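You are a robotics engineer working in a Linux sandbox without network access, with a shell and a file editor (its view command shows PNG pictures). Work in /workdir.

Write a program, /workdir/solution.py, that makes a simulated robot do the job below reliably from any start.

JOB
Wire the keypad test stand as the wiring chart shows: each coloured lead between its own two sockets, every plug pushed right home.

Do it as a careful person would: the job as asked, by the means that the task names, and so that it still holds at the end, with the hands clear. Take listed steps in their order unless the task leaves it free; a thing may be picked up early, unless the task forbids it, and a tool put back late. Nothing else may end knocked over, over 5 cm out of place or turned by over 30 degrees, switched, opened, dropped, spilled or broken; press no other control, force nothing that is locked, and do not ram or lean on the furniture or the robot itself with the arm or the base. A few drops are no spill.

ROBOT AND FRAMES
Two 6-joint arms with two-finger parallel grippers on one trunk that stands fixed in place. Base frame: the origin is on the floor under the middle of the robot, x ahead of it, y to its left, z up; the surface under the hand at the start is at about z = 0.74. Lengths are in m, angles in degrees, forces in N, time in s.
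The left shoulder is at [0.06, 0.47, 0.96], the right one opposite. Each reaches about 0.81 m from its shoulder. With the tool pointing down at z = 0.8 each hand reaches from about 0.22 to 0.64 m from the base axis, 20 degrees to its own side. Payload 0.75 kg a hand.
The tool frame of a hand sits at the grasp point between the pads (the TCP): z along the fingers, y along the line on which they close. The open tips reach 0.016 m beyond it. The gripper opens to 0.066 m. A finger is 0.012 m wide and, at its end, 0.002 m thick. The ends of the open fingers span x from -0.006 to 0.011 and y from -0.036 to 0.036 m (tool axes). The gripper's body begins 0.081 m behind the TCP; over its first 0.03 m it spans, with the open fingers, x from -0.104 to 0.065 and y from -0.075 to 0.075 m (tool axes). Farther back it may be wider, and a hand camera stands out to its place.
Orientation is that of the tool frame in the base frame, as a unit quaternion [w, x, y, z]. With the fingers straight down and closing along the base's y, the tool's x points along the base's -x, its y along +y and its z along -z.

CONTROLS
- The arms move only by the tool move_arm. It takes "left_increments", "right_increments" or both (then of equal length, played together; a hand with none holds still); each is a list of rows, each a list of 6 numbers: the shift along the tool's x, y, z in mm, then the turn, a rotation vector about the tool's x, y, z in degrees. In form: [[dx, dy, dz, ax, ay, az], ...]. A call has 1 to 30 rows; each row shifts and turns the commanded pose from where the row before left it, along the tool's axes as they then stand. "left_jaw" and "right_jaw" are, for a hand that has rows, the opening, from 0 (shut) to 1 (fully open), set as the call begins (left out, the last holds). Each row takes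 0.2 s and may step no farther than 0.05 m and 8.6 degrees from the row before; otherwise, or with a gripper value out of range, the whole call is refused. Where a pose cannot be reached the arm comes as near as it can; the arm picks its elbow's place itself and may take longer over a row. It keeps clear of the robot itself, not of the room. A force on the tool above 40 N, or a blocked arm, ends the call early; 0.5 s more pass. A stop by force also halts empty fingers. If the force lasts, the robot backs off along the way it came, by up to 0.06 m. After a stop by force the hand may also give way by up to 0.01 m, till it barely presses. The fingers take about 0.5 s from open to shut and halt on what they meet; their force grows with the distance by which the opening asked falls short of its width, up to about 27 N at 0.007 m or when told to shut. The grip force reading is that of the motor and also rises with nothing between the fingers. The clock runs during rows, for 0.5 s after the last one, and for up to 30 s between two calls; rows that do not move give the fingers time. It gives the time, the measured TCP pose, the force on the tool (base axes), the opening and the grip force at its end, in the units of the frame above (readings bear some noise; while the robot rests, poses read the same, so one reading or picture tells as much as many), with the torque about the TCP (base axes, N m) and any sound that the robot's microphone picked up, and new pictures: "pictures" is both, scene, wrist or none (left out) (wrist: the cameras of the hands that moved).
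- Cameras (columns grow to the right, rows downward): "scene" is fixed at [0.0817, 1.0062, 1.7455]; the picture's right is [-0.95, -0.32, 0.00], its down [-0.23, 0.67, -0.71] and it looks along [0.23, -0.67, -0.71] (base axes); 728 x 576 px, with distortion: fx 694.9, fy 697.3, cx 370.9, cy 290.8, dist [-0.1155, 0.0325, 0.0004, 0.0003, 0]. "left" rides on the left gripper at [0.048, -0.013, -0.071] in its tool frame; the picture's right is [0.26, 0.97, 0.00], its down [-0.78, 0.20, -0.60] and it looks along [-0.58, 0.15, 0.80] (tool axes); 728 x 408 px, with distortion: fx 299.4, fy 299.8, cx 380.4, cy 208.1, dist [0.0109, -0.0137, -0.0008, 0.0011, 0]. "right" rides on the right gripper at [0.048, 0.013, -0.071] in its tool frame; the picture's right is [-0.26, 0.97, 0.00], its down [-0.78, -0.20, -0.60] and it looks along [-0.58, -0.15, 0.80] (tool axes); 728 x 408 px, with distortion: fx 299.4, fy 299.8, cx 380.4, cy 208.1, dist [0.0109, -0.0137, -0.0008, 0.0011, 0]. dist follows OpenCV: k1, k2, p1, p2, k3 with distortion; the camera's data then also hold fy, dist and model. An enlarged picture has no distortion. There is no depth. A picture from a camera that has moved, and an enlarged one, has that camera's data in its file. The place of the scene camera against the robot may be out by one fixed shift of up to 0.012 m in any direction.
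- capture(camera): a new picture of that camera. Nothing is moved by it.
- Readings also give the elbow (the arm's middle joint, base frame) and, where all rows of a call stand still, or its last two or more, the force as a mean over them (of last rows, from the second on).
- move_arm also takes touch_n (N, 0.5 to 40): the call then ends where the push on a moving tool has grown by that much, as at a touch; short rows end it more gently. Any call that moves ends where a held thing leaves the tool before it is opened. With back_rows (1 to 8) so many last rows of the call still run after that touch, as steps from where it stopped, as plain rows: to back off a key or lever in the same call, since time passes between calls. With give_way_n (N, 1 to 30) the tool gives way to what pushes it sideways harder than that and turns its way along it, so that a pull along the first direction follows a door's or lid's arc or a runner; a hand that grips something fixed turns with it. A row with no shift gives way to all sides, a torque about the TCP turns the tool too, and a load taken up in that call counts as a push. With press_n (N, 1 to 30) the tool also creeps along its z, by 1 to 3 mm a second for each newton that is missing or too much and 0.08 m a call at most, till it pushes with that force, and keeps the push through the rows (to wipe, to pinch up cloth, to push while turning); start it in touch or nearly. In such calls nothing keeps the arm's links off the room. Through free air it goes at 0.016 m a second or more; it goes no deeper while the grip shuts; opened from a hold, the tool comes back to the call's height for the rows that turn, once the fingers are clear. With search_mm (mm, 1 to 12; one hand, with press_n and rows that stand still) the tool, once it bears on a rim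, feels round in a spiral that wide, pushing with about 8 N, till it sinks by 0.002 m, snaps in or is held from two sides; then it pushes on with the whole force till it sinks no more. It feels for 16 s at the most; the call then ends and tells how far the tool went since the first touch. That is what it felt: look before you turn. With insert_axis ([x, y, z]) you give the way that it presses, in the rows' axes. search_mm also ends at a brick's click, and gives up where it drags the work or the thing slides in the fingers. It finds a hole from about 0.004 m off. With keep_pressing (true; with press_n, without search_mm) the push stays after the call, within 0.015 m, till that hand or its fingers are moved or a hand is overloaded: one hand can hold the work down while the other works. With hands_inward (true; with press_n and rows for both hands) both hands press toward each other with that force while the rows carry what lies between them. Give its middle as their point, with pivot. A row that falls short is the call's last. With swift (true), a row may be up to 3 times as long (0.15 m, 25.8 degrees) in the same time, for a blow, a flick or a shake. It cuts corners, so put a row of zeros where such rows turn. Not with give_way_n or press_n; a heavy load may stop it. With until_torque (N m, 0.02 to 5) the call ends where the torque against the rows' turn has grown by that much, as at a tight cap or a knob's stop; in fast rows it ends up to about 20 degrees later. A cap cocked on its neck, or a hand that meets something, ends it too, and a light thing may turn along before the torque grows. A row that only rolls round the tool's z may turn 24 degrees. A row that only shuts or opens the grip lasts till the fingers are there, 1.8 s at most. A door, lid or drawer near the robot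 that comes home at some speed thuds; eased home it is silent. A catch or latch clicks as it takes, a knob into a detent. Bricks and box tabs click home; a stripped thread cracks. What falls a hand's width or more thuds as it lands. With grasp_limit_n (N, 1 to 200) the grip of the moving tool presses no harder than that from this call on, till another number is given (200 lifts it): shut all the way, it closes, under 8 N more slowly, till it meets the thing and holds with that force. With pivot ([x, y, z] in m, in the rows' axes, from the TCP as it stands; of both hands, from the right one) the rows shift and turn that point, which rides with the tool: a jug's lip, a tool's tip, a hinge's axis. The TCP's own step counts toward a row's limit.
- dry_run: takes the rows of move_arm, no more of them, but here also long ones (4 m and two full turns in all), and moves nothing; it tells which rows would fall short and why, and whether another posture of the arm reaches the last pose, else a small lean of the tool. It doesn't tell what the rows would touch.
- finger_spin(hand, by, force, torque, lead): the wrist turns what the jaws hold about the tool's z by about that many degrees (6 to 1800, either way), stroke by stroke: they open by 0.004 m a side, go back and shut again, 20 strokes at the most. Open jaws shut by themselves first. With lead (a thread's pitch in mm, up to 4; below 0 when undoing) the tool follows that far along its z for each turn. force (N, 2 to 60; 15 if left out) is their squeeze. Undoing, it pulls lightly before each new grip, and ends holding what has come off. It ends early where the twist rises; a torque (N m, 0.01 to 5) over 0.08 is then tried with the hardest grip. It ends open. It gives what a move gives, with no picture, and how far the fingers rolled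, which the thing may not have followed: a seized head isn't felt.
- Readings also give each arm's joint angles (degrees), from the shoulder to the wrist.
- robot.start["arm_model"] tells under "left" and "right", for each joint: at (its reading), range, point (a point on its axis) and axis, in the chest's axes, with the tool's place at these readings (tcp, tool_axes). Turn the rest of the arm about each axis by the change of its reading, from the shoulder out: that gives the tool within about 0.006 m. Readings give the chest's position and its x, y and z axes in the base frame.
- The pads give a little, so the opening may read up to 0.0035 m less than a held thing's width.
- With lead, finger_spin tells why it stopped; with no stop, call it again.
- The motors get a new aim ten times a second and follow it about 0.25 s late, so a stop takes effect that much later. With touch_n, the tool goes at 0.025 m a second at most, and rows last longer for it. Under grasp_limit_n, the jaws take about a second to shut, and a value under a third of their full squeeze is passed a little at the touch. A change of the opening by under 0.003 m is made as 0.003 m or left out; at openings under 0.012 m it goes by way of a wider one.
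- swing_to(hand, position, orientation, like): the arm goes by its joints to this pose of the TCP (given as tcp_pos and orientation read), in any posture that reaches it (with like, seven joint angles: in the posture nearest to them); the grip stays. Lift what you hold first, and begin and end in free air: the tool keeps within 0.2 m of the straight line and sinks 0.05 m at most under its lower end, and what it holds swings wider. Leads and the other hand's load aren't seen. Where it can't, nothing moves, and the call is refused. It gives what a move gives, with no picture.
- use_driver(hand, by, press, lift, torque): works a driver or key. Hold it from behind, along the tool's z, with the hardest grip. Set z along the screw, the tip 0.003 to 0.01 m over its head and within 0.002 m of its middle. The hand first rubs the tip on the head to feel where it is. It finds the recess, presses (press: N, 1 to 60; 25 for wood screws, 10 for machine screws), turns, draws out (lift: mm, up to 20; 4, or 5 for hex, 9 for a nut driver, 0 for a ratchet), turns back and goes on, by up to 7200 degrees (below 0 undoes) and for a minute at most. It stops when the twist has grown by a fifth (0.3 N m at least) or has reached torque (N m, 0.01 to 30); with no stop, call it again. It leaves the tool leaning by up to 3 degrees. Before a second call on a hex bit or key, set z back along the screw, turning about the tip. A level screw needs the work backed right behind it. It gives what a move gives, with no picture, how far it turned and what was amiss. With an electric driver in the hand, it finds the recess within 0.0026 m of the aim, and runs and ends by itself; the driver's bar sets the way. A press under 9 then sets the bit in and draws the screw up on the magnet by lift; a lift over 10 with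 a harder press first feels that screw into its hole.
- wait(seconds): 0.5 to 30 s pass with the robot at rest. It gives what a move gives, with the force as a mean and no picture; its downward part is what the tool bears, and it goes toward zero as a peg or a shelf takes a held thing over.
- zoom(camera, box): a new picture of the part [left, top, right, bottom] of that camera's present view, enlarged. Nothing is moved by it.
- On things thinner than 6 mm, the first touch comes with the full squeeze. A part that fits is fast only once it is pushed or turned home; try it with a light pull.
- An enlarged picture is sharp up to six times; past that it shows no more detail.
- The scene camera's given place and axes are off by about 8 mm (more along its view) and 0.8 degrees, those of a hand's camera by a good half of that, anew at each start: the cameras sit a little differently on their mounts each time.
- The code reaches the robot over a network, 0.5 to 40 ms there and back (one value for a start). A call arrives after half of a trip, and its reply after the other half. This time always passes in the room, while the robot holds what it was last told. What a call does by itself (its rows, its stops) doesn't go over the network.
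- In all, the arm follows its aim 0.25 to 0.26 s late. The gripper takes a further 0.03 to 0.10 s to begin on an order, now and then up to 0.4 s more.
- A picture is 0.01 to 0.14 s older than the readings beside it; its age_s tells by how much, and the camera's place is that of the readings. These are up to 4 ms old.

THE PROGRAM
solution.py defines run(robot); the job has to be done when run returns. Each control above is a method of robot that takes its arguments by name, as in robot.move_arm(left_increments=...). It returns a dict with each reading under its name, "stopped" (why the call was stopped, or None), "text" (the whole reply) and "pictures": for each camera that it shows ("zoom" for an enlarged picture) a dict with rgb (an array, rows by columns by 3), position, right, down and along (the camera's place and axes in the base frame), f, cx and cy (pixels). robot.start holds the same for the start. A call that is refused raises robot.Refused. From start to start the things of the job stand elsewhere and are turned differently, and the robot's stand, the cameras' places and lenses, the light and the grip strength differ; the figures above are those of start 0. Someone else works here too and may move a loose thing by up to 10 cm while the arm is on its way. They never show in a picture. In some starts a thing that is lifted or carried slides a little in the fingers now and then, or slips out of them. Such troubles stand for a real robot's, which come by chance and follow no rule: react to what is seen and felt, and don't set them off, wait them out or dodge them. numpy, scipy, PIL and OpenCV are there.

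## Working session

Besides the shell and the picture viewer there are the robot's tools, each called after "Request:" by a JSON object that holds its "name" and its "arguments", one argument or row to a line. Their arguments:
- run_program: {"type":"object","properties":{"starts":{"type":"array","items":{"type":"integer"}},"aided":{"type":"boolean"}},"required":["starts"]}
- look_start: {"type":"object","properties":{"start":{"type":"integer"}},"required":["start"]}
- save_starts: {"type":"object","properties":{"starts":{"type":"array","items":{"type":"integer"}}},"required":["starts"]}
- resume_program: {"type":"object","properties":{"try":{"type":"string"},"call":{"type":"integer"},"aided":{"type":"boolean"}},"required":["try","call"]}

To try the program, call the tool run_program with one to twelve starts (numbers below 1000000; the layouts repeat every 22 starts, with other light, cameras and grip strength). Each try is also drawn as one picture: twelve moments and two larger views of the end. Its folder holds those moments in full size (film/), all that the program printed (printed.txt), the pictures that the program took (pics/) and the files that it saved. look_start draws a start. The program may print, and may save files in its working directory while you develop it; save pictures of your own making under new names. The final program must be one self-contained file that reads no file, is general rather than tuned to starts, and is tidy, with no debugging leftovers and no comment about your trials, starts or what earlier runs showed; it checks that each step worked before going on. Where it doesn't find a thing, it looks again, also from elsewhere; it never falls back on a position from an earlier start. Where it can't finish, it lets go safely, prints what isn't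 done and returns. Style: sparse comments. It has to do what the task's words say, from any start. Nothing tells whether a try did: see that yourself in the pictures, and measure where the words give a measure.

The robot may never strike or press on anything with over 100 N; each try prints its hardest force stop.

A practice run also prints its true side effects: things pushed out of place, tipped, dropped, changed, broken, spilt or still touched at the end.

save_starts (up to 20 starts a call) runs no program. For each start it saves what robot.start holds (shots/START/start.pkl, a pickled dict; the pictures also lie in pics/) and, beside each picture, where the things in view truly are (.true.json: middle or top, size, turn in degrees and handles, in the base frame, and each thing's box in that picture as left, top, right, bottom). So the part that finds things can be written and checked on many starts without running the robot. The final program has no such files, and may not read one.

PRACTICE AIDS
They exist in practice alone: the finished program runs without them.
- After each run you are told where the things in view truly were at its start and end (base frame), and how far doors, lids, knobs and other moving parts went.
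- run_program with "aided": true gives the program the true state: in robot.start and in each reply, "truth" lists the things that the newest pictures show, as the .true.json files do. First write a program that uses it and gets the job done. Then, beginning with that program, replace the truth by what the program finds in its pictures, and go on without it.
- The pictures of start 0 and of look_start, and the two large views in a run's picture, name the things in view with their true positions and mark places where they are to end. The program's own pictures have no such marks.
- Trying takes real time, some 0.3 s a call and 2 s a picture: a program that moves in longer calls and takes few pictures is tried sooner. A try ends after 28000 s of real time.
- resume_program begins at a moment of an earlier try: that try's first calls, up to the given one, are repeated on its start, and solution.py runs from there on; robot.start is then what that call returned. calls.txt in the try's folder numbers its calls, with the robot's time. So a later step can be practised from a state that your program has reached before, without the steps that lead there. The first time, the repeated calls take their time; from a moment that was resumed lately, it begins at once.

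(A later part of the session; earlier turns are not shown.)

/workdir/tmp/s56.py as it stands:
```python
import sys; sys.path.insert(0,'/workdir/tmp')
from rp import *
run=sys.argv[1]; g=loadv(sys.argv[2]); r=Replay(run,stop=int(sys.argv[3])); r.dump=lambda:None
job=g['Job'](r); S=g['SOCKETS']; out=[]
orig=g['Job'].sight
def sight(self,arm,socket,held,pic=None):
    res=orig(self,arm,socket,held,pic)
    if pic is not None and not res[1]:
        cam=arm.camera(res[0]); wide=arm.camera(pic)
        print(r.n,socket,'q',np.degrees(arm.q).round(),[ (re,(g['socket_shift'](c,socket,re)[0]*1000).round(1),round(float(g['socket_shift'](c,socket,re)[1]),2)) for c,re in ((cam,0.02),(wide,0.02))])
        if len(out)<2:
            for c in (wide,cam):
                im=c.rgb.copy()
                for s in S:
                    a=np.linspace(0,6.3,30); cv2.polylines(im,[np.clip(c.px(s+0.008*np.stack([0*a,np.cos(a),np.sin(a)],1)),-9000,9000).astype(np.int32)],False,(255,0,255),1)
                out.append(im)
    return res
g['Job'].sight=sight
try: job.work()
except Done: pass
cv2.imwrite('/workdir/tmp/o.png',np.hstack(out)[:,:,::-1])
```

```bash
cd /workdir && sed -n 265,410p dev/main.py
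```

```text
            buried = any(lower == colour and self.open_sockets(upper) for lower, upper in self.under)
            return 6 * buried + covers + 0.4 * hidden + 0.8 * (self.arms[int(ys.mean() + self.stand[1] < 0.03)] not in self.out)
        todo = [c for c in COLOURS if self.open_sockets(c) and self.tries[c] < 12]
        return min(todo, key=lambda c: (self.tries[c] // 4, len(self.open_sockets(c)), cost(c)), default=None)

    # Handling a plug

    def hover(self, arm, colour, origin, axis, tilt):
        self.use(arm)
        for first in (True, False, False, False):
            pose = grip_pose(origin, axis, tilt)
            pic = arm.move(*[backed(pose, d) for d in (0.1, HOVER)[not first:]], jaw=0.04, step=0.04, rest=1, look=True)
            found = self.plugs_in(arm, pic, colour, origin, 0.075)
            _, seen, along = min(found, key=lambda f: np.linalg.norm(f[1] - origin) - 0.1 * f[0], default=(0, origin, axis))
            if np.linalg.norm(seen - along * BODY_L / 2 - origin + axis * BODY_L / 2) < 0.022:
                zoom = arm.zoom([seen + along * (PIN_L + 0.004), seen - along * (BODY_L + 0.018)], 26)
                cam, usable = arm.camera(zoom), arm.unhidden(zoom)
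                fit = fit_plug(cam, colour, guesses(seen, along, LYING), [0.004, 0.004, 0.002, 0.1, 0.012], usable)
                say('   lying', fit)
                if fit.count < 45 or fit.share < 0.5:
                    self.false.append((colour, seen - along * BODY_L / 2))
                    break
                if np.linalg.norm(fit.origin - origin) < 0.02 and fit.axis @ axis > 0.92:
                    return fit.origin, fit.axis, cam, clutter(cam, usable, colour, fit.origin, fit.axis)
                seen, along = fit.origin, fit.axis
            origin, axis = np.r_[seen[:2], BODY_R], unit(along * [1, 1, 0])
            if pick_cost(arm, origin, axis, tilt, self.plugged) == np.inf:
                self.lying[colour] = [(1, origin, axis)]
                if not self.ways(origin, axis, self.open_sockets(colour)[0]):
                    self.caught.add(colour)
                break
        raise Failed('the %s plug does not lie as it was seen' % colour)

    def entry(self, origin, axis, tilt, cam, mask):
        """Where along the plug, and how wide open, the fingers come down beside it without taking in another cord."""
        pose, grip = grip_pose(origin, axis, tilt), grip_offset(tilt)

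        def crowd(back, opening):
            return covered(cam, mask, origin, axis, (back - 0.007, back + 0.008), opening / 2 + 0.003, -pose[1][:, 2])

        def cost(way):
            ahead, opening = way
            room = min(clearance(*backed(shifted(pose, axis * ahead), d), opening, self.plugged) for d in (0, 0.016))
            return (crowd(grip - ahead, opening) + 0.2 * crowd(grip, opening) + 0.03 * crowding(room + 0.003)
                    + max(3.5 * ahead, -5 * ahead) + (OPENING - opening) * 8)
        ahead, opening = min(product(np.arange(-4, 6) * 0.007, (OPENING, 0.021)), key=cost)
        say('   pick', origin.round(4), axis.round(3), 'ahead %.3f' % ahead, opening, 'crowd %.2f -> %.2f' % (crowd(grip, OPENING), crowd(grip - ahead, opening)))
        return ahead, opening, crowd(grip - ahead, opening) > 0.14

    def grip(self, arm, pose, opening, entry=None):
        if entry:
            arm.creep(backed(entry, 0.035), backed(entry, 0.016), jaw=opening, step=0.012, rest=0)
            arm.creep(backed(entry, 0.0015), backed(pose, 0.0015), step=0.006, rest=0)
        else:
            arm.creep(backed(pose, 0.016), jaw=opening, step=0.012, rest=0)
        arm.creep(backed(pose, -0.0007), step=0.006, rest=0)
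        if (arm.pose()[0] - pose[0])[2] > 0.001 and arm.force[2] < 4:
            arm.creep(backed(pose, -0.001), rest=0)
        arm.send(STILL, jaw=0)
        say('   closed', arm.opening, arm.reply[arm.name + '_grasp_force'], (arm.pose()[0] - pose[0]) * 1000)

    def pick(self, arm, colour, origin, axis, tilt, may_tow):
        """Returns how the plug is held and the way up from the table, or nothing where it had better be towed first."""
        origin, axis, cam, mask = self.hover(arm, colour, origin, axis, tilt)
        pose, level = grip_pose(origin, axis, tilt), unit(axis * [1, 1, 0])
        ahead, opening, crowded = self.entry(origin, axis, tilt, cam, mask)
        if (crowded and may_tow) or clearance(*pose, 0.022, self.plugged) < -0.001:
            return self.tow(colour, origin, level), None
        self.grip(arm, pose, opening, shifted(pose, level * ahead) if ahead else None)
        if not 0.009 < arm.opening < 0.0142:
            raise Failed('the %s plug was missed' % colour)
        here, self.holding = arm.pose(), (colour, tilt)
        under = covered(cam, mask, origin, axis, (-PIN_L, grip_offset(tilt)), BODY_R, -pose[1][:, 2]) > 0.1 and ahead <= 0
        way = [here, shifted(here, UP * 0.005 - level * 0.03 if under else [-0.008, 0, 0.014])]
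        way.append(shifted(way[-1], [-0.008, 0, CARRY_Z - 0.02]))
        if way[-1][0][0] > -0.075:
            way.append((np.r_[-0.085, way[-1][0][1:]], here[1]))
        origin, axis = in_tool(here, origin, axis)
        return (origin * [1, 0, 1], unit(axis * [1, 0, 1])), way

    def tow(self, colour, origin, axis):
        """Draws a plug into the open by its cord."""
        self.caught.discard(colour)
        self.tows[colour] += 1
        self.tries[colour] += self.tows[colour] > 2
        origin, *view = self.follow(colour, origin, axis)
        plan = min(self.tow_plans(colour, origin, *view), key=lambda p: p[0], default=None)
        say('   TOW', origin.round(3), 'cover', last_cover(view[1], view[0], view[2]), 'call', self.arms[0].robot.n, plan and (round(plan[0], 2), plan[1].name, plan[2].round(3), round(heading(plan[3])), plan[4], plan[5][0].round(3), plan[6][1].round(3), round(heading(plan[6][2]))))
        if not plan:
            self.false.append((colour, origin - axis * BODY_L / 2))
            raise Failed('the %s cord cannot be taken' % colour)
        _, arm, point, along, tilt, end, plug = plan
        pose = grip_pose(*pinch(point, along, tilt))
        pic = self.use(arm).move(backed(pose, 0.1), backed(pose, HOVER), jaw=0.04, rest=1, look=True)
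        point = centre_on_cord(arm.camera(pic), arm.unhidden(pic), colour, point, along)
        if point is None:
            raise Failed('the %s cord does not lie as it was seen' % colour)
        pose = grip_pose(*pinch(point, along, tilt))
        for deeper in (0, 0.0025, 0.005):
            self.grip(arm, shifted(pose, -UP * deeper), 0.018)
            if arm.opening > 0.0006 or arm.force[2] > 8:
                break
        if not 0.0006 < arm.opening < 0.007:
            raise Failed('the %s cord was missed' % colour)
        self.lying[colour] = [plug] + [f for f in self.lying[colour] if np.linalg.norm(f[1] - origin) > 0.03][:1]
        arm.move(shifted(arm.pose(), UP * 0.04), shifted(end, UP * 0.04), step=0.02)
        self.lower(arm, end)

    def carry(self, arm, *poses):
        arm.move(*poses, step=0.024)
        self.check_hold(arm)

    def check_hold(self, arm):
        if arm.opening < 0.008:
            self.holding = None
            raise Failed('the plug slipped out')

    def let_go(self, arm):
        p, R = backed(arm.pose(), 0.045)
        self.holding = None
        arm.move((p, R), (np.r_[p[:2], max(p[2], 0.11)], R), jaw=max(arm.opening, 0.024), wait=2, step=0.025)

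    def lower(self, arm, pose):
        arm.move(shifted(pose, UP * 0.016), step=0.02)
        arm.creep(shifted(pose, UP * 0.003), step=0.006, rest=0)
        self.let_go(arm)

    def put_back(self, arm, way):
        """Goes back the way it came, which also undoes a loop that was caught on the way."""
        p, R = arm.pose()
        clear = [(p - FORWARD * 0.015, R), (np.r_[p[0] - 0.03, p[1], max(p[2], CARRY_Z + 0.02)], R)]
        self.carry(arm, *(clear if p[0] > -0.07 and abs(p[1]) < 0.26 else []), *way[:1:-1])
        self.lower(arm, way[0])

    def set_down(self, arm, socket, way):
        (colour, tilt), start = self.holding, arm.pose()[0]
        others = [o - a * k for _, o, a in self.other_plugs(colour) for k in (0, 0.04, 0.09)]
        others += [SOCKETS[s] - FORWARD * k for s in self.plugged for k in (0.05, 0.09, 0.13)]

        def cost(spot):
            crowd = sum(max(0, 0.045 - np.linalg.norm((spot - FORWARD * 0.018 - o)[:2])) for o in others) * 60
            taut = sum(max(0, np.linalg.norm(spot - FORWARD * 0.04 - a) - 0.22) for a in self.anchors(colour)) * 300
            direct = min([w[0] for w in self.ways(spot, FORWARD, socket) if w[3]] + [20 + 30 * abs(spot[1] - SOCKET_Y[socket])])
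            posture = min(pick_cost(arm, spot, FORWARD, tilt, self.plugged), 100)
            return crowd + taut + direct + posture + 3 * np.linalg.norm(spot - start)
        low, high = sorted((start[1], SOCKET_Y[socket]))
```

```bash
cd /workdir && cat dev/arm.py dev/plan.py
```

```text
# Moving an arm

def finger_corners(opening, side, up=0.03):
    k = up / 0.03
    c = np.array([[0.0075, 0, 0], [0.0075, 0.0016, 0], [-0.0025, 0, 0], [-0.0025, 0.0016, 0],
                  [0.0075 + 0.0059 * k, 0.0016 + 0.0136 * k, -up], [-0.0025 - 0.0103 * k, 0.0028 * k, -up],
                  [-0.0025 - 0.0103 * k, 0.0016 + 0.0136 * k, -up], [0.0075 + 0.0059 * k, 0.0028 * k, -up]])
    return (c + [0, opening / 2, TIP_Z]) * [1, side, 1]

class Arm:
    def __init__(self, robot, name, stand):
        self.robot, self.name, self.stand = robot, name, stand
        self.side = 1 if name == 'left' else -1
        m, chest = robot.start['arm_model'][name], np.array(robot.start['chest position'])
        self.q0, self.limits = np.radians(m['at'])[JOINTS], np.radians(m['range'])[JOINTS]
        self.points, self.axes = np.array(m['point'])[JOINTS] + chest, unit(np.array(m['axis'])[JOINTS])
        self.p0, self.R0 = np.array(m['tcp']) + chest, Rotation.from_matrix(np.array(m['tool_axes']).T).as_matrix()
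        self.offset = np.zeros(6)
        self.slack, self.sense, self.heard = np.zeros(6), np.zeros(6), ''
        self.forget()
        self.read(robot.start)
        self.aim = self.sent = self.q.copy()
        cam, (p, R, _) = Cam(robot.start['pictures'][name]), self.fk(self.q)
        self.mount_R, self.mount_p = Rotation.from_matrix(R.T @ cam.R).as_matrix(), R.T @ (cam.p - p)
        self.lens = robot.start['pictures'][name]
        self.nominal = self.in_hand()

    def fk(self, q):
        R, t, axes, points = np.eye(3), np.zeros(3), [], []
        for a, p, Rj in zip(self.axes, self.points, rotv(self.axes * (q - self.q0)[:, None])):
            axes.append(R @ a)
            points.append(R @ p + t)
            t, R = t + R @ (p - Rj @ p), R @ Rj
        tcp = R @ self.p0 + t
        return tcp, R @ self.R0, np.vstack([np.cross(axes, tcp - np.array(points)).T, np.transpose(axes)])

    def ik(self, p, R, q):
        weight = np.array([1, 1, 1, 0.2, 0.2, 0.2])
        for _ in range(40):
            at, axes, J = self.fk(q)
            e = np.r_[p - at, rotation_vector(R @ axes.T)] * weight
            if abs(e).max() < 2e-6:
                break
            J = J * weight[:, None]
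            d = np.linalg.solve(J.T @ J + 1e-5 * np.eye(6), J.T @ e)
            q = np.clip(q + d * min(1, 0.4 / abs(d).max()), *self.limits.T)
        return q, np.linalg.norm(e)

    def read(self, reply):
        self.reply = reply
        w, x, y, z = reply[self.name + '_orientation']
        self.q = self.ik(np.array(reply[self.name + '_tcp_pos']), Rotation.from_quat([x, y, z, w]).as_matrix(),
                         np.radians(reply[self.name + '_joint angles'])[JOINTS])[0]
        self.opening, self.force = reply[self.name + '_opening'], np.array(reply[self.name + '_contact_force'])

    def pose(self, q=None):
        p, R, _ = self.fk((self.q if q is None else q) + self.offset)
        back = turn('z', -self.stand[3])
        return back @ (p - self.stand[:3]) + self.shift, self.twist @ back @ R

    def joints(self, p, R, near=None):
        out = turn('z', self.stand[3])
        p, R = out @ (p - self.shift) + self.stand[:3], out @ self.twist.T @ R
        if near is None:
            near = np.radians([0, 20, 95, 0, 65, 0])
            near[0] = -self.side * np.arctan2(*(p - self.points[0])[1::-1])
            spin = self.fk(near)[1].T @ R
            near[5] = -self.side * np.arctan2(spin[1, 0] - spin[0, 1], spin[0, 0] + spin[1, 1])
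        q, error = self.ik(p, R, near + self.offset)
        return q - self.offset, error

    def room(self, q):
        """The gap between the hand and the platform that the arms stand on."""
        p, R, _ = self.fk(q)
        return (p - R[:, 2] * 0.07 - PLATFORM)[[0, 2]].max()

    def nearest(self, p, R, near):
        inward = unit((self.points[0] - self.stand[:3] - p) * [1, 1, 0])
        for back in np.arange(0, 0.3, 0.01):
            q, error = self.joints(p + inward * back, R, near)
            if error < 1e-3 and q[2] > np.radians(21):
                back and say('PULLED IN', self.name, p, back)
                self.room(q) < 0.006 and say('PUSHED OUT', self.name, p, self.room(q))
                lack = 0.006 - self.room(q)
                return q if lack < 0 else self.joints(p + inward * back + (FORWARD + UP) * lack, R, q)[0]
        raise Failed('a place is out of reach')

    def stands_at(self, cam):
        self.forget()
        R, (p0, R0) = cam.R @ self.mount_R.T, self.pose()
        self.shift, self.twist = cam.p - R @ self.mount_p - p0, R @ R0.T

    def forget(self):
        self.shift, self.twist = np.zeros(3), np.eye(3)

    def camera(self, pic=None, q=None):
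        p, R = self.pose(q)
        return Cam(pic or self.lens, R @ self.mount_R, p + R @ self.mount_p)

    def in_hand(self, pic=None):
        return Cam(pic or self.lens, self.mount_R, self.mount_p)

    def unhidden(self, pic, grow=2):
        free = np.ones(pic['rgb'].shape[:2], np.uint8)
        for side in (1, -1):
            uv = self.in_hand(pic).px(finger_corners(self.opening, side, 0.07))
            cv2.fillConvexPoly(free, cv2.convexHull(np.clip(uv, -9000, 9000).round().astype(np.int32)), 0)
        return cv2.erode(free, np.ones((2 * grow + 1,) * 2, np.uint8)).astype(np.float32)

    def rows(self, goal, step):
        start, (p, R, _), (p1, R1, _) = self.aim, self.fk(self.aim), self.fk(goal)
        turning = max(np.linalg.norm(rotation_vector(R.T @ R1)), abs(goal - start).max() * 0.7)
        n = int(max(1, np.ceil(np.linalg.norm(p1 - p) / step), np.ceil(turning / 0.14)))
        shift, out = (p1 - p) / n, []
        for i in range(1, n + 1):
            after = self.fk(start + (goal - start) * i / n)[1]
            w = np.degrees(rotation_vector(R.T @ after))
            parts = int(np.linalg.norm(w) // 8.5) + 1
            for k in range(parts):
                out.append(np.r_[(R @ rotv(np.radians(w) * k / parts)).T @ shift * 1000 / parts, w / parts].tolist())
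            R = after
        self.aim = goal
        return out

    def send(self, rows, jaw=None, look=False):
        for i in range(0, len(rows), 30):
            args = {self.name + '_increments': rows[i:i + 30]}
            if jaw is not None:
                args[self.name + '_jaw'] = float(np.clip(jaw / 0.066, 0, 1))
            if look and i + 30 >= len(rows):
                args['pictures'] = 'wrist'
            try:
                self.read(self.robot.move_arm(**args))
            except self.robot.Refused as refusal:
                self.aim = self.sent
                raise Failed(refusal)
            self.heard += str(self.reply.get('heard', ''))
            if self.reply['stopped'] or 'out of reach' in self.reply['text']:
                self.aim = self.sent = self.q.copy()
                self.slack = np.zeros(6)
                raise Failed(self.reply['stopped'] or 'the arm fell short')
        self.sent = self.aim
        return self.reply.get('pictures', {}).get(self.name)

    def move(self, *poses, step=0.04, rest=0, wait=0, **options):
        rows, goal = STILL * wait, self.q
        for p, R in poses:
            last, (p0, R0) = goal, self.pose(goal)
            close = np.linalg.norm(rotation_vector(R0.T @ R)) < 0.5 and np.linalg.norm(p0 - p) < 0.1
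            goal = self.nearest(p, R, last if close else None)
            sense = np.clip((goal - last) / 0.002, -1, 1)
            rows = rows + self.rows(goal + self.slack + sense * FRICTION, step)
        pic = self.send(rows + STILL * rest, **options)
        self.sense = sense
        change = self.aim - self.q - sense * FRICTION - self.slack
        if len(rows) > 3 and abs(self.force).max() < 9:
            if self.opening > 0.016 and np.linalg.norm(self.fk(goal)[0] - self.fk(self.q)[0]) > 0.012:
                say('RESYNC', np.degrees(change).round(1))
                self.aim = self.sent = self.aim - change
            elif abs(change[:3]).max() < 0.05:
                self.slack[:3] += 0.2 * change[:3]
        say(self.name, 't %.1f' % self.reply['t'], 'move', len(rows), 'q', np.degrees(self.q).round(), 'mm', np.round((self.pose()[0] - p) * 1000, 1), 'F', self.force, 'open', self.opening)
        return pic

    def creep(self, *poses, step=0.005, rest=1, **options):
        rows, goal = [], self.q
        middle = self.aim - self.q - self.sense * FRICTION
        for p, R in poses:
            last, goal = goal, self.joints(p, R, goal)[0]
            self.sense = np.where(abs(goal - last) > 0.001, np.sign(goal - last), self.sense)
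            rows += self.rows(goal + middle + self.sense * FRICTION, step)
        pic = self.send(rows + STILL * rest, **options)
        say(self.name, 't %.1f' % self.reply['t'], 'creep', len(rows), 'mm', np.round((self.pose()[0] - p) * 1000, 1), 'F', self.force, 'open', self.opening)
        return pic

    def shove(self, goal):
        """Aims beyond what the hand bears on. A stop only takes the load off, so it is made once more."""
        for _ in range(2):
            try:
                return self.send(self.rows(goal, 0.045))
            except Failed as stop:
                if 'blocked' not in str(stop) or 'snap' in self.heard:
                    return

    def zoom(self, points, pad, cam=None):
        uv = (cam or self.camera()).px(np.array(points))
        width = np.clip(((np.ptp(uv, axis=0) + 2 * pad) * [1, 728 / 408]).max(), 122, 720)
        size = np.array([width, width * 408 / 728])
        corner = np.clip((uv.max(0) + uv.min(0) - size) / 2, 0, [728, 408] - size)
        return self.picture([int(round(v)) for v in (*corner, *(corner + size))])

    def picture(self, box):
        pic = self.robot.zoom(camera=self.name, box=box)['pictures']['zoom']
        cam = Cam(pic)
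        R = Rotation.from_matrix(cam.R @ self.nominal.R.T).as_matrix()
        self.q = self.ik(cam.p - R @ self.nominal.p, R, self.q)[0]
        return pic

    def finger_edges(self, cam):
        uv, normal = [], []
        for side in (1, -1):
            c = finger_corners(self.opening, side, 0.024)
            for a, b, n in ((4, 1, 24), (1, 0, 2), (0, 2, 12), (2, 5, 18)):
                u = cam.px(c[a] + (c[b] - c[a]) * np.linspace(0.1, 0.9, n)[:, None])
                uv.append(u)
                normal.append(np.tile(side * unit(u[-1] - u[0])[::-1] * [-1, 1], (n, 1)))
        return np.vstack(uv), np.vstack(normal)

    def calibrate_mount(self, pic):
        cam, g = self.in_hand(pic), brightness(pic['rgb'])
        uv, normal = self.finger_edges(cam)
        dark = cv2.GaussianBlur(cv2.morphologyEx(g, cv2.MORPH_CLOSE, np.ones((7, 7), np.uint8)), (0, 0), 2)

        def contrast(shift):
            u = self.finger_edges(cam.at(cam.R, cam.p + shift))[0]
            return np.nan_to_num(np.minimum(sample(dark, u + 7 * normal) - sample(dark, u - 7 * normal), 0.8)).mean()
        across, along = np.arange(-8, 9) * 0.0017, np.arange(-5, 6, 2) * 0.0033
        shift = max((cam.R @ offset for offset in product(across, across, along)), key=contrast)
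        x = np.r_[shift, 0, 0, 0]
        for half in (16, 10, 5, 3):
            uv, normal = self.finger_edges(cam.moved(x, cam.p))
            t = np.arange(-half, half + 0.1, 0.25)
            prof = np.exp(sample(g, uv[:, None] + normal[:, None] * t[:, None]))
            rise = np.nan_to_num(prof[:, 4:] - prof[:, :-4])
            hit, ok = uv + normal * t[rise.argmax(1) + 2, None], rise.max(1) > 7

            def errors(x):
                u, n = self.finger_edges(cam.moved(x, cam.p))
                return np.r_[((u - hit) * n).sum(1)[ok], x[3:] * 60]
            r = least_squares(errors, x, loss='cauchy', f_scale=max(0.6, half / 5), x_scale=[0.001] * 3 + [0.01] * 3)
            x = r.x
        say('mount', self.name, x[:3] * 1000, np.degrees(x[3:]), (abs(r.fun) < 1.2).sum(), len(uv))
        if (abs(r.fun) < 1.2).sum() < 0.6 * len(uv):
            return False
        cam = cam.moved(x, cam.p)
        self.mount_R, self.mount_p = cam.R, cam.p
        return True

# Planning

def hand_points(opening):
    t = np.linspace(0, 1, 7)[:, None]
    edges = []
    for side in (1, -1):
        c = finger_corners(opening, side)
        base = [[x, side * (opening / 2 + 0.04), -0.06] for x in (0.02, -0.025)]
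        edges += [(c[1], c[4]), (c[3], c[6]), (c[2], c[5]), (c[4], base[0]), (c[6], base[1])]
        edges += [([-0.104, side * y, -0.081], [0.065, side * y, -0.081]) for y in (0.025, 0.075)]
        edges += [([0.03, side * 0.035, -0.052], [0.07, side * 0.035, -0.075])]
    return np.vstack([np.array(a) * (1 - t) + np.array(b) * t for a, b in edges])

def plug_box(socket):
    return SOCKETS[socket] - [0.045, BODY_R, BODY_R], SOCKETS[socket] + [0, BODY_R, BODY_R]

def clearance(p, R, opening, plugged):
    local = hand_points(opening)
    P = p + local @ R.T
    boxes = STAND_BOXES + ROOM_BOXES + [plug_box(s) for s in plugged]
    lo, hi = np.array(boxes).transpose(1, 0, 2)[:, :, None]
    return min(np.maximum(lo - P, P - hi).max(2).min(), P[local[:, 2] < -0.02, 2].min())

def crowding(gap):
    return np.inf if gap < 0.002 else (max(0, 0.01 - gap) / 0.005) ** 2

def strain(arm, p, R):
    q, error = arm.joints(p, R)
    shoulder, elbow, roll, bend = *np.degrees(q[[1, 2, 5]]), np.degrees(q[4]) * np.cos(q[3])
    if error > 1e-4 or shoulder > 66 or elbow < 24 or bend < 3 or np.degrees(q[4]) > 120 or abs(roll) > 165:
        return np.inf
    posture = (max(0, shoulder - 50) / 10) ** 2 + (max(0, 45 - elbow) / 15) ** 2 + (max(0, 28 - bend) / 14) ** 2
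    return posture + crowding(arm.room(q) - 0.008)

def grip_offset(tilt):
    return 0.018 if tilt > 10 else 0.02

def grip_pose(origin, axis, tilt):
    R = tool_axes(heading(axis), tilt)
    tip = origin - axis * grip_offset(tilt) + [0, 0, 0.005 * np.sin(np.radians(tilt)) - BODY_R]
    return tip - R @ [TIP_X, 0, TIP_Z], R

def pinch(point, axis, tilt):
    """The plug that would be gripped in the same pose as the cord at this point."""
    return np.r_[point[:2], BODY_R] + axis * grip_offset(tilt), axis, tilt

def nominal_hold(tilt):
    return in_tool(grip_pose(np.zeros(3), FORWARD, tilt), np.zeros(3), FORWARD)

def pick_cost(arm, origin, axis, tilt, plugged):
    pose = grip_pose(origin, axis, tilt)
    room = min(clearance(*pose, 0.022, plugged), clearance(*backed(pose, 0.025), OPENING, plugged))
    return 0.4 * strain(arm, *pose) + 0.1 * strain(arm, *backed(pose, HOVER)) + crowding(room) + ((tilt - 17) / 15) ** 2

def socket_pose(held, socket, roll, depth):
    origin, axis = held
    R = tool_axes(0, np.degrees(np.arctan2(axis[2], -axis[0])), roll)
    R = rotv(np.cross(R @ axis, FORWARD + UP * 0.008)) @ R
    return SOCKETS[socket] + FORWARD * (depth - PIN_L) - R @ origin, R

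def socket_cost(arm, held, socket, roll, plugged):
    pose = socket_pose(held, socket, roll, PIN_L)
    return crowding(clearance(*pose, 0.02, plugged - {socket}) + 0.001) + strain(arm, *pose) + (roll / 18) ** 2

def best_roll(arm, held, socket, plugged):
    best = (np.inf, 0)
    for roll in np.multiply(ROLLS, -arm.side):
        if (roll / 18) ** 2 < best[0]:
            best = min(best, (socket_cost(arm, held, socket, roll, plugged), roll))
    return best

def peephole(arm, held, socket, pose):
    """The pose near this one from which the camera sees the socket past the fingers and the plug."""
    cam, free = arm.in_hand(), arm.unhidden(arm.lens).astype(np.uint8)
    cv2.fillConvexPoly(free, silhouette(cam, *held, BODY_R, BODY_L), 0)
    offsets = np.array([[0, y, z] for y in range(-14, 15) for z in range(9)]) * 0.001
    room = sample(cv2.distanceTransform(free, cv2.DIST_L2, 5), cam.px((SOCKETS[socket] - pose[0] - offsets) @ pose[1]))
    return shifted(pose, offsets[np.argmax(np.minimum(np.nan_to_num(room), 22) - 500 * np.linalg.norm(offsets, axis=1))])

def dragged(origin, socket):
    away = (origin - SOCKETS[socket]) * [1, 1, 0]
    far = np.linalg.norm(away)
    return origin if far < 0.26 else np.r_[min(away[0], -0.06), SOCKET_Y[socket] + away[1] * 0.26 / far, BODY_R]

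def trail(stretch, targets, plug):
    """Where a plug gets to when its cord is drawn to each of the targets, and whether it scrapes the stand."""
    scrapes = 0
    for part in np.linspace(0, 1, 20):
        hand = stretch.point + (targets - stretch.point) * part
        plug = hand + unit(plug - hand) * np.minimum(np.linalg.norm(plug - hand, axis=1, keepdims=True), stretch.back)
        scrapes += (plug[:, 0] > -0.005) & (abs(plug[:, 1]) < 0.262)
    return plug, scrapes / 20
```

```bash
cd /workdir && sed -i 's/out.append(im)/out.append(im[:408])/' tmp/s56.py && python tmp/s56.py 020_start56 v6 50
```

```text
37 0 q [ 32.  27. 111. -20.  29.  54.] [(0.02, array([ 0. , 11.6, -4.4]), 0.55), (0.02, array([ 0. , 11.6, -4.4]), 0.58)]
39 0 q [ 31.  27. 110. -16.  31.  49.] [(0.02, array([ 0. , 12. , -6.4]), 0.54), (0.02, array([ 0. , 11.2, -7.2]), 0.56)]
41 0 q [ 31.  27. 110. -16.  31.  49.] [(0.02, array([  0. ,  13.6, -10.4]), 0.56), (0.02, array([  0. ,  12.4, -11.2]), 0.56)]
43 0 q [ 32.  27. 109. -15.  33.  48.] [(0.02, array([ 0. ,  9.6, -4.8]), 0.56), (0.02, array([ 0. ,  3.6, -3.6]), 0.58)]
45 0 q [ 31.  27. 110. -15.  31.  49.] [(0.02, array([ 0. ,  8.8, -8.8]), 0.56), (0.02, array([ 0. ,  6.4, -9.6]), 0.6)]
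47 0 q [ 30.  27. 110. -15.  32.  47.] [(0.02, array([ 0., 20., -8.]), 0.56), (0.02, array([ 0. , 18.4, -8.8]), 0.55)]
```

View /workdir/tmp/o.png

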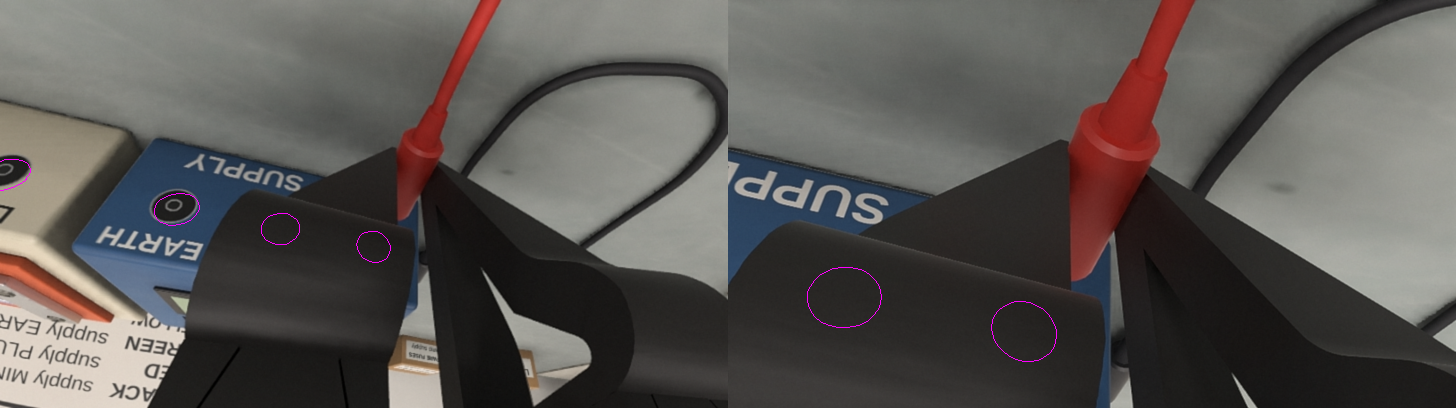

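```bash
cd /workdir && cat dev/vis.py | sed -n 1,330p
```

```text
"""Wires the keypad test stand as its chart shows.

Places are given in the stand's frame: the origin is on the table under the middle socket, and x points into the sockets.
A pose is (position, axes) of the tool, and a plug is (origin, axis): the front of its body and the way its pin points.
"""
from collections import Counter, namedtuple
from contextlib import suppress
from functools import cache
from itertools import combinations, product

import cv2
import numpy as np
from scipy.ndimage import map_coordinates, maximum_filter
from scipy.optimize import approx_fprime, least_squares
from scipy.spatial.transform import Rotation

FORWARD, UP = np.array([1., 0, 0]), np.array([0, 0, 1.])

# The stand and the leads
TABLE_Z, SOCKET_Z, PITCH = 0.74, 0.035, 0.042
SOCKET_Y = np.array([0.232, 0.190, 0.148, 0.084, 0.042, 0, -0.042, -0.084, -0.148, -0.190, -0.232])
SOCKETS = np.array([[0, y, SOCKET_Z] for y in SOCKET_Y])
R_HOLE, R_DISC = 0.0026, 0.00794
STAND_BOXES = [([0, -0.254, -1], [0.12, 0.254, 0.06]), ([0.005, -0.106, -1], [0.12, 0.106, 0.072])]
ROOM_BOXES = [([0.16, -0.33, -1], [1, 0.3, 0.3]), ([-0.02, -2, -1], [1, -0.46, 2])]
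BODY_R, BODY_L, PIN_L, CORD_R = 0.0065, 0.0331, 0.0136, 0.0023
BODY = [(0, 0.00545), (-0.001, BODY_R), (0.001 - BODY_L, BODY_R), (-BODY_L, 0.00545)]
SLEEVE = [(-BODY_L, 0.004), (-BODY_L - 0.01, 0.0028)]
HUES = {'red': (2, 13), 'yellow': (47, 13), 'green': (138, 26), 'blue': (219, 17)}
COLOURS = ['black', *HUES]
SHEEN = {'black': 0.00018, **dict.fromkeys(HUES, 0)}

# The arms
JOINTS = [0, 1, 3, 4, 5, 6]
STILL = [[0.0] * 6]
TIP_X, TIP_Z = 0.0025, 0.016
FRICTION = np.radians([0.25, 0.5, 0.45, 0, 0.15, 0])
STIFFNESS = np.array([70, 160, 230, 50, 110, 50])
PLATFORM = np.array([0.24, 0, 0.95])

# Handling
OPENING, CARRY_Z, HOVER, DETOUR = 0.028, 0.065, 0.05, 4
TILTS, ROLLS = (5, 10, 15, 20, 25, 30), (0, 10, 20, 30, -10, -20)
AIMS = np.array([[0, 0, 0], [0, 0, 0], [0, 0, 0.8], [0, 0, -0.8], [0, 0.7, 0.4], [0, -0.7, 0.4]]) * 0.001
STROKES = [(5, 0, 0), (10, 0, 0), (15, 0, 0), (19, 0, -2), (21, 0, -4), (22, 0, 2), (24, 0, -6), (24, -4, 0), (24, 4, -2),
           (26, 0, -7), (26, 0, 4), (28, -3, -4), (28, 3, -4), (28, 0, 0)]

# Where to look from, and where to look: (x, y, z, yaw, tilt) and (x, y)
SOCKET_VIEWS = [(-0.15, 0.08, 0.2, 14, 30), (-0.13, 0.02, 0.15, 22, 36), (-0.2, 0.06, 0.22, 10, 38), (-0.14, 0.14, 0.16, 30, 36),
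                (-0.09, 0.1, 0.22, 20, 24), (-0.14, 0.2, 0.24, 30, 30), (-0.2, 0.14, 0.2, 22, 38), (-0.14, -0.04, 0.24, 0, 32)]
SWEEP = np.array([*product([-0.08], np.arange(-0.35, 0.5, 0.12)), *product([0.04], (0.42, 0.33, -0.33)),
                  *product([-0.19], (0.3, 0.1, -0.1, -0.3))])

# First guesses for fitting a plug's outline: (direction, slide, pitch)
LYING = ([(way, slide, 0) for way in (1, -1) for slide in (0, 0.006, -0.006, 0.012, -0.012)]
         + [(1, slide, pitch) for pitch in (-0.2, 0.15) for slide in (0, 0.005, -0.005)])
HELD = [(1, slide, pitch) for pitch in (0, 0.2, -0.2) for slide in (0, 0.006, -0.006)]
SEATED = [(1, slide, 0) for slide in (0, -0.005, 0.004, -0.009)]

Fit = namedtuple('Fit', 'count share origin axis')
Stretch = namedtuple('Stretch', 'back point axis shown')

class Failed(Exception):
    pass

# Geometry

def rotv(v):
    return Rotation.from_rotvec(v).as_matrix()

def unit(v):
    v = np.asarray(v, float)
    return v / np.linalg.norm(v, axis=-1, keepdims=True)

def turn(axis, deg):
    return Rotation.from_euler(axis, deg, degrees=True).as_matrix()

def rotation_vector(R):
    return Rotation.from_matrix(R).as_rotvec()

def frame(axis):
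    side = unit(np.cross([0.01, 0.02, 1], axis))
    return np.stack([axis, side, np.cross(axis, side)], 1)

def heading(axis):
    return np.degrees(np.arctan2(axis[1], axis[0]))

def tool_axes(yaw=0, tilt=0, roll=0):
    return turn('z', yaw) @ turn('x', roll) @ turn('y', -tilt) @ np.diag([-1., 1, -1])

def backed(pose, distance):
    return pose[0] - pose[1][:, 2] * distance, pose[1]

def shifted(pose, by):
    return pose[0] + by, pose[1]

def in_tool(pose, origin, axis):
    return pose[1].T @ (origin - pose[0]), pose[1].T @ axis

class Cam:
    def __init__(self, pic, R=None, p=None):
        self.pic, self.rgb = pic, pic['rgb']
        self.R = np.stack([pic['right'], pic['down'], pic['along']], 1) if R is None else R
        self.p = np.array(pic['position'], float) if p is None else p
        self.f = np.array([pic['f'], pic.get('fy', pic['f'])])
        self.c = np.array([pic['cx'], pic['cy']])
        self.dist = pic.get('dist')

    def at(self, R, p):
        return Cam(self.pic, R, p)

    def moved(self, x, about):
        D = rotv(x[3:6])
        return self.at(D @ self.R, about + D @ (self.p - about) + x[:3])

    def px(self, P):
        d = (np.asarray(P) - self.p) @ self.R
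        z = np.maximum(d[..., 2], 1e-3)
        x, y = d[..., 0] / z, d[..., 1] / z
        if self.dist is not None:
            k1, k2, p1, p2, _ = self.dist
            r2 = np.minimum(x * x + y * y, 2.5)
            g = 1 + k1 * r2 + k2 * r2 * r2
            x, y = x * g + 2 * p1 * x * y + p2 * (r2 + 2 * x * x), y * g + p1 * (r2 + 2 * y * y) + 2 * p2 * x * y
        return np.stack([x, y], -1) * self.f + self.c

    def ray(self, uv):
        n = (np.asarray(uv, float) - self.c) / self.f
        if self.dist is not None:
            n = cv2.undistortPoints(n.reshape(-1, 1, 2), np.eye(3), np.array(self.dist)).reshape(n.shape)
        return unit(np.concatenate([n, np.ones(n.shape[:-1] + (1,))], -1) @ self.R.T)

    def sees(self, P, margin=0):
        u = self.px(P)
        h, w = self.rgb.shape[:2]
        return (u[..., 0] > margin) & (u[..., 0] < w - 1 - margin) & (u[..., 1] > margin) & (u[..., 1] < h - 1 - margin)

    def warp(self, img, P, fill=0):
        u = self.px(P).astype(np.float32)
        return cv2.remap(img, u[..., 0], u[..., 1], cv2.INTER_LINEAR, borderValue=fill)

def sample(img, uv):
    return map_coordinates(img, [uv[..., 1], uv[..., 0]], order=1, cval=np.nan)

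def brightness(rgb, blur=0.7):
    return cv2.GaussianBlur(np.log(rgb.max(2).astype(np.float32) + 12), (0, 0), blur)

def disc(width):
    return cv2.getStructuringElement(cv2.MORPH_ELLIPSE, (int(width) | 1,) * 2)

def opened(mask, width):
    return cv2.morphologyEx(mask.astype(np.uint8), cv2.MORPH_OPEN, disc(width))

def robust(e):
    return np.sign(e) * np.sqrt(np.log1p(e * e))

# Seeing the sockets and the chart

def socket_template(res, blur, outside):
    n = int(R_DISC * 1.3 / res)
    k = (np.arange(4 * (2 * n + 1)) - (4 * n + 1.5)) * res / 4
    r = np.hypot(k[:, None], k[None])
    t = np.where(r > R_DISC + 0.0006, outside, 0.) + (abs(r - R_HOLE) < 0.0003) + (abs(r - R_DISC - 0.0003) < 0.0003)
    return cv2.GaussianBlur(cv2.resize(t.astype(np.float32), (2 * n + 1,) * 2, interpolation=cv2.INTER_AREA), (0, 0), blur / res)

def socket_score(img, res, blur, scales):
    best = np.zeros(img.shape, np.float32)
    for s in scales:
        for outside in (0.4, 1.2):
            t = socket_template(res / s, blur / s, outside)
            n = len(t) // 2
            best[n:-n, n:-n] = np.maximum(best[n:-n, n:-n], cv2.matchTemplate(img, t, cv2.TM_CCOEFF_NORMED))
    return best

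def find_sockets(cam):
    res = 0.0009
    Y, Z = np.meshgrid(cam.p[1] + np.arange(0.45, -0.45, -res), np.arange(0.14, -0.08, -res))
    P = np.stack([np.full(Y.shape, -0.01), Y, Z], -1)
    img = cam.warp(brightness(cam.rgb, 0.4), P)
    score = socket_score(img, res, 0.0009, (0.76, 0.87, 1, 1.15, 1.32)) * cam.sees(P, 8)
    i, j = np.nonzero((score == maximum_filter(score, 11)) & (score > 0.55))
    k = np.argsort(-score[i, j])[:60]
    i, j = i[k], j[k]
    pts, val = P[i, j][:, 1:], score[i, j]
    found = {}
    for a in range(len(pts)):
        for b in range(len(pts)):
            d = pts[a] - pts[b]
            if not (0.65 < d[0] / PITCH < 1.45 and abs(d[1]) < 0.35 * d[0]):
                continue
            for s in (3, 4, 5, 6):
                got = {s: a, s + 1: b}
                for t in sorted(range(11), key=lambda t: abs(t - s - 0.5))[2:]:
                    near = sorted(got, key=lambda m: abs(m - t))[:3]
                    line = np.polyfit(SOCKET_Y[near], pts[[got[m] for m in near]], 1)
                    e = np.linalg.norm((pts - (line[0] * SOCKET_Y[t] + line[1])) * [1, 1.7], axis=1)
                    if e.min() < 0.005 + 0.03 * abs(SOCKET_Y[t] - SOCKET_Y[near[0]]):
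                        got[t] = int(e.argmin())
                found[tuple(sorted(got.items()))] = val[list(got.values())].sum()
    if not found:
        return {}
    return {t: cam.px(P[i[m], j[m]]) for t, m in max(found, key=found.get)}

def pose_from_sockets(cam, found):
    centres, uv = SOCKETS[list(found)], np.array(list(found.values()))
    d = cam.ray(uv)
    hit = cam.p + d * ((SOCKET_Z - cam.p[2]) / d[:, 2])[:, None]
    cam, about = cam.at(cam.R, cam.p - (hit - centres).mean(0)), centres.mean(0)
    r = least_squares(lambda x: np.r_[(cam.moved(x, about).px(centres) - uv).ravel(), x[4] * 100], np.zeros(6), loss='soft_l1')
    return cam.moved(r.x, about), abs(r.fun).max()

def socket_shift(cam, socket, reach):
    res = 0.0004
    k = np.arange(-reach - 0.012, reach + 0.012, res)
    patch = np.stack(np.broadcast_arrays(0., k[None], k[:, None]), -1)
    score = socket_score(cam.warp(brightness(cam.rgb), SOCKETS[socket] + patch), res, res, (0.94, 1, 1.06))
    return patch[np.unravel_index(score.argmax(), score.shape)], score.max()

def ring_points(cam, centres, half, usable=None, radii=(R_HOLE, R_DISC)):
    g = brightness(cam.rgb)
    a = np.arange(48) * np.pi / 24
    out_dir = np.stack([0 * a, np.cos(a), np.sin(a)], 1)
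    uv, which, ring = [], [], []
    for n, c in enumerate(centres):
        px = np.linalg.norm(c - cam.p) / cam.f[0]
        step = min(0.0001, px / 2)
        for k, r in enumerate(radii):
            t = r + np.arange(-half, half, step)
            prof = sample(g, cam.px(c + out_dir[:, None] * t[None, :, None]))
            ok = np.isfinite(prof).all(1)
            prof = np.nan_to_num(prof)
            w = max(2, int(round((max(0.0006, 1.5 * px) if k == 0 else max(0.0002, 0.7 * px)) / step)))
            w = min(w, len(t) // 2 - 2)
            mid, lo, hi = prof[:, w:-w], prof[:, :-2 * w], prof[:, 2 * w:]
            floor = lo.min(1, keepdims=True)
            ridge, rise = mid - (lo + hi) / 2 - abs(hi - lo) / 4, np.exp(hi - floor) - np.exp(lo - floor)
            s = cv2.GaussianBlur(ridge if k == 0 else rise, (5, 1), 1)
            j = s.argmax(1)
            ok &= (s.max(1) > (0.12 if k == 0 else 0.3)) & (j > 0) & (j < s.shape[1] - 1)
            j = np.clip(j, 1, s.shape[1] - 2)
            l, m, h = (s[np.arange(48), j + d] for d in (-1, 0, 1))
            found = cam.px(c + out_dir * (t[j + w] + step * (h - l) / np.maximum(2 * (2 * m - l - h), 1e-9))[:, None])
            if usable is not None:
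                ok &= sample(usable, found) > 0.5
            uv.append(found[ok])
            which += [n] * ok.sum()
            ring += [k] * ok.sum()
    return np.vstack(uv), np.array(which, int), np.array(ring, int)

def ring_radius(cam, uv, centres):
    d = cam.ray(uv)
    hit = cam.p + d * ((centres[:, 0] - cam.p[0]) / d[:, 0])[:, None]
    return np.linalg.norm(hit - centres, axis=1)

def fit_rings(cam, views, which, about, sigma):
    x = np.zeros(6)
    for half in (0.0018, 0.0012, 0.001):
        seen = []
        for pic, usable in views:
            c = Cam(pic, cam.R, cam.p)
            ids = np.array([i for i in which if c.moved(x, about).sees(SOCKETS[i], 4)])
            if len(ids):
                uv, w, k = ring_points(c.moved(x, about), SOCKETS[ids], half, usable)
                noise = np.maximum(0.00012, 0.7 * np.linalg.norm(SOCKETS[ids[w]] - cam.p, axis=1) / c.f[0])
                seen.append((c, uv, SOCKETS[ids[w]], np.array([R_HOLE, R_DISC])[k], noise))
        if not seen:
            return None, 0

        def errors(x):
            return np.concatenate([(ring_radius(c.moved(x, about), uv, centre) - r) / noise for c, uv, centre, r, noise in seen])
        wide, scale = half / 0.001, [0.001] * 3 + [0.01] * 3
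        x = least_squares(lambda x: np.r_[robust(errors(x) / wide), x / sigma], x, x_scale=scale, max_nfev=20).x
    return cam.moved(x, about), (abs(errors(x)) < 1).sum()

def chart_dots(cam):
    res = 0.0007
    Y, Z = np.meshgrid(np.arange(0.42, -0.42, -res), np.arange(0.32, 0.1, -res))
    img = cam.warp(cam.rgb, np.stack([np.full(Y.shape, 0.25), Y, Z], -1))
    around = np.stack([np.cos(np.arange(24) * np.pi / 12), np.sin(np.arange(24) * np.pi / 12)], 1)
    dots = []
    for colour in COLOURS:
        mask = (colour_mask(img, colour, 0.001 / res) > 0.6).astype(np.uint8)
        depth = cv2.GaussianBlur(cv2.distanceTransform(mask, cv2.DIST_L2, 5), (0, 0), 1)
        for i, j in zip(*np.nonzero((depth == maximum_filter(depth, 21)) & (depth > 0.0033 / res) & (depth < 0.008 / res))):
            if np.nanmean(sample(mask.astype(np.float32), [j, i] + around * (1.3 * depth[i, j] + 5))) < 0.2:
                dots.append((Y[i, j], Z[i, j], colour))
    return sorted(dots, reverse=True)

def read_chart(cam):
    dots = chart_dots(cam)
    at = np.array([d[:2] for d in dots])
    for a, b in combinations(range(len(dots)), 2):
        along = unit(at[b] - at[a])
        row = [k for k in range(len(dots)) if abs((at[k] - at[a]) @ [along[1], -along[0]]) < 0.004]
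        if sorted(dots[k][2] for k in row) != sorted(COLOURS * 2):
            continue
        for spare in range(11):
            sockets = np.delete(np.arange(11), spare)
            if abs(np.polyval(np.polyfit(SOCKET_Y[sockets], at[row, 0], 2), SOCKET_Y[sockets]) - at[row, 0]).max() < 0.0035:
                return {int(s): dots[k][2] for s, k in zip(sockets, row)}
    return None

# Seeing the plugs

def colour_mask(rgb, colour, px_per_mm):
    if colour == 'black':
        g = brightness(rgb)
        k = int(24 * px_per_mm) | 1
        depth = cv2.morphologyEx(g, cv2.MORPH_BLACKHAT, np.ones((k, k), np.uint8))
        sat = cv2.cvtColor(cv2.GaussianBlur(rgb, (0, 0), 1), cv2.COLOR_RGB2HSV)[..., 1] / 255
        return (np.clip((depth - 0.25) / 0.3, 0, 1) * np.clip((0.55 - sat) / 0.15, 0, 1)).astype(np.float32)
    hsv = cv2.cvtColor(cv2.GaussianBlur(rgb.astype(np.float32), (0, 0), 0.6), cv2.COLOR_RGB2HSV)
    hue, width = HUES[colour]
    off = abs((hsv[..., 0] - hue + 180) % 360 - 180)
    return np.clip((width - off) / 5 + 1, 0, 1) * np.clip((hsv[..., 1] - 0.3) / 0.15, 0, 1) * (hsv[..., 2] > 22)

def foreign(rgb, colour, px_per_mm):
    masks = [colour_mask(rgb, c, px_per_mm) > 0.5 for c in HUES if c != colour]
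    if colour != 'black':
        masks.append((colour_mask(rgb, 'black', px_per_mm / 3) > 0.9) & (np.ptp(cv2.blur(rgb, (3, 3)), axis=2) < 16))
    return opened(np.any(masks, 0), 2.4 * px_per_mm)

def table_grid(x0, x1, y0, y1, res=0.001, z=BODY_R):
    X, Y = np.meshgrid(np.arange(x0, x1, res), np.arange(y0, y1, res), indexing='ij')
    return np.stack([X, Y, np.full(X.shape, z)], -1)

@cache
def plug_templates():
    k = np.arange(-36, 37) * 0.001
    out = []
```

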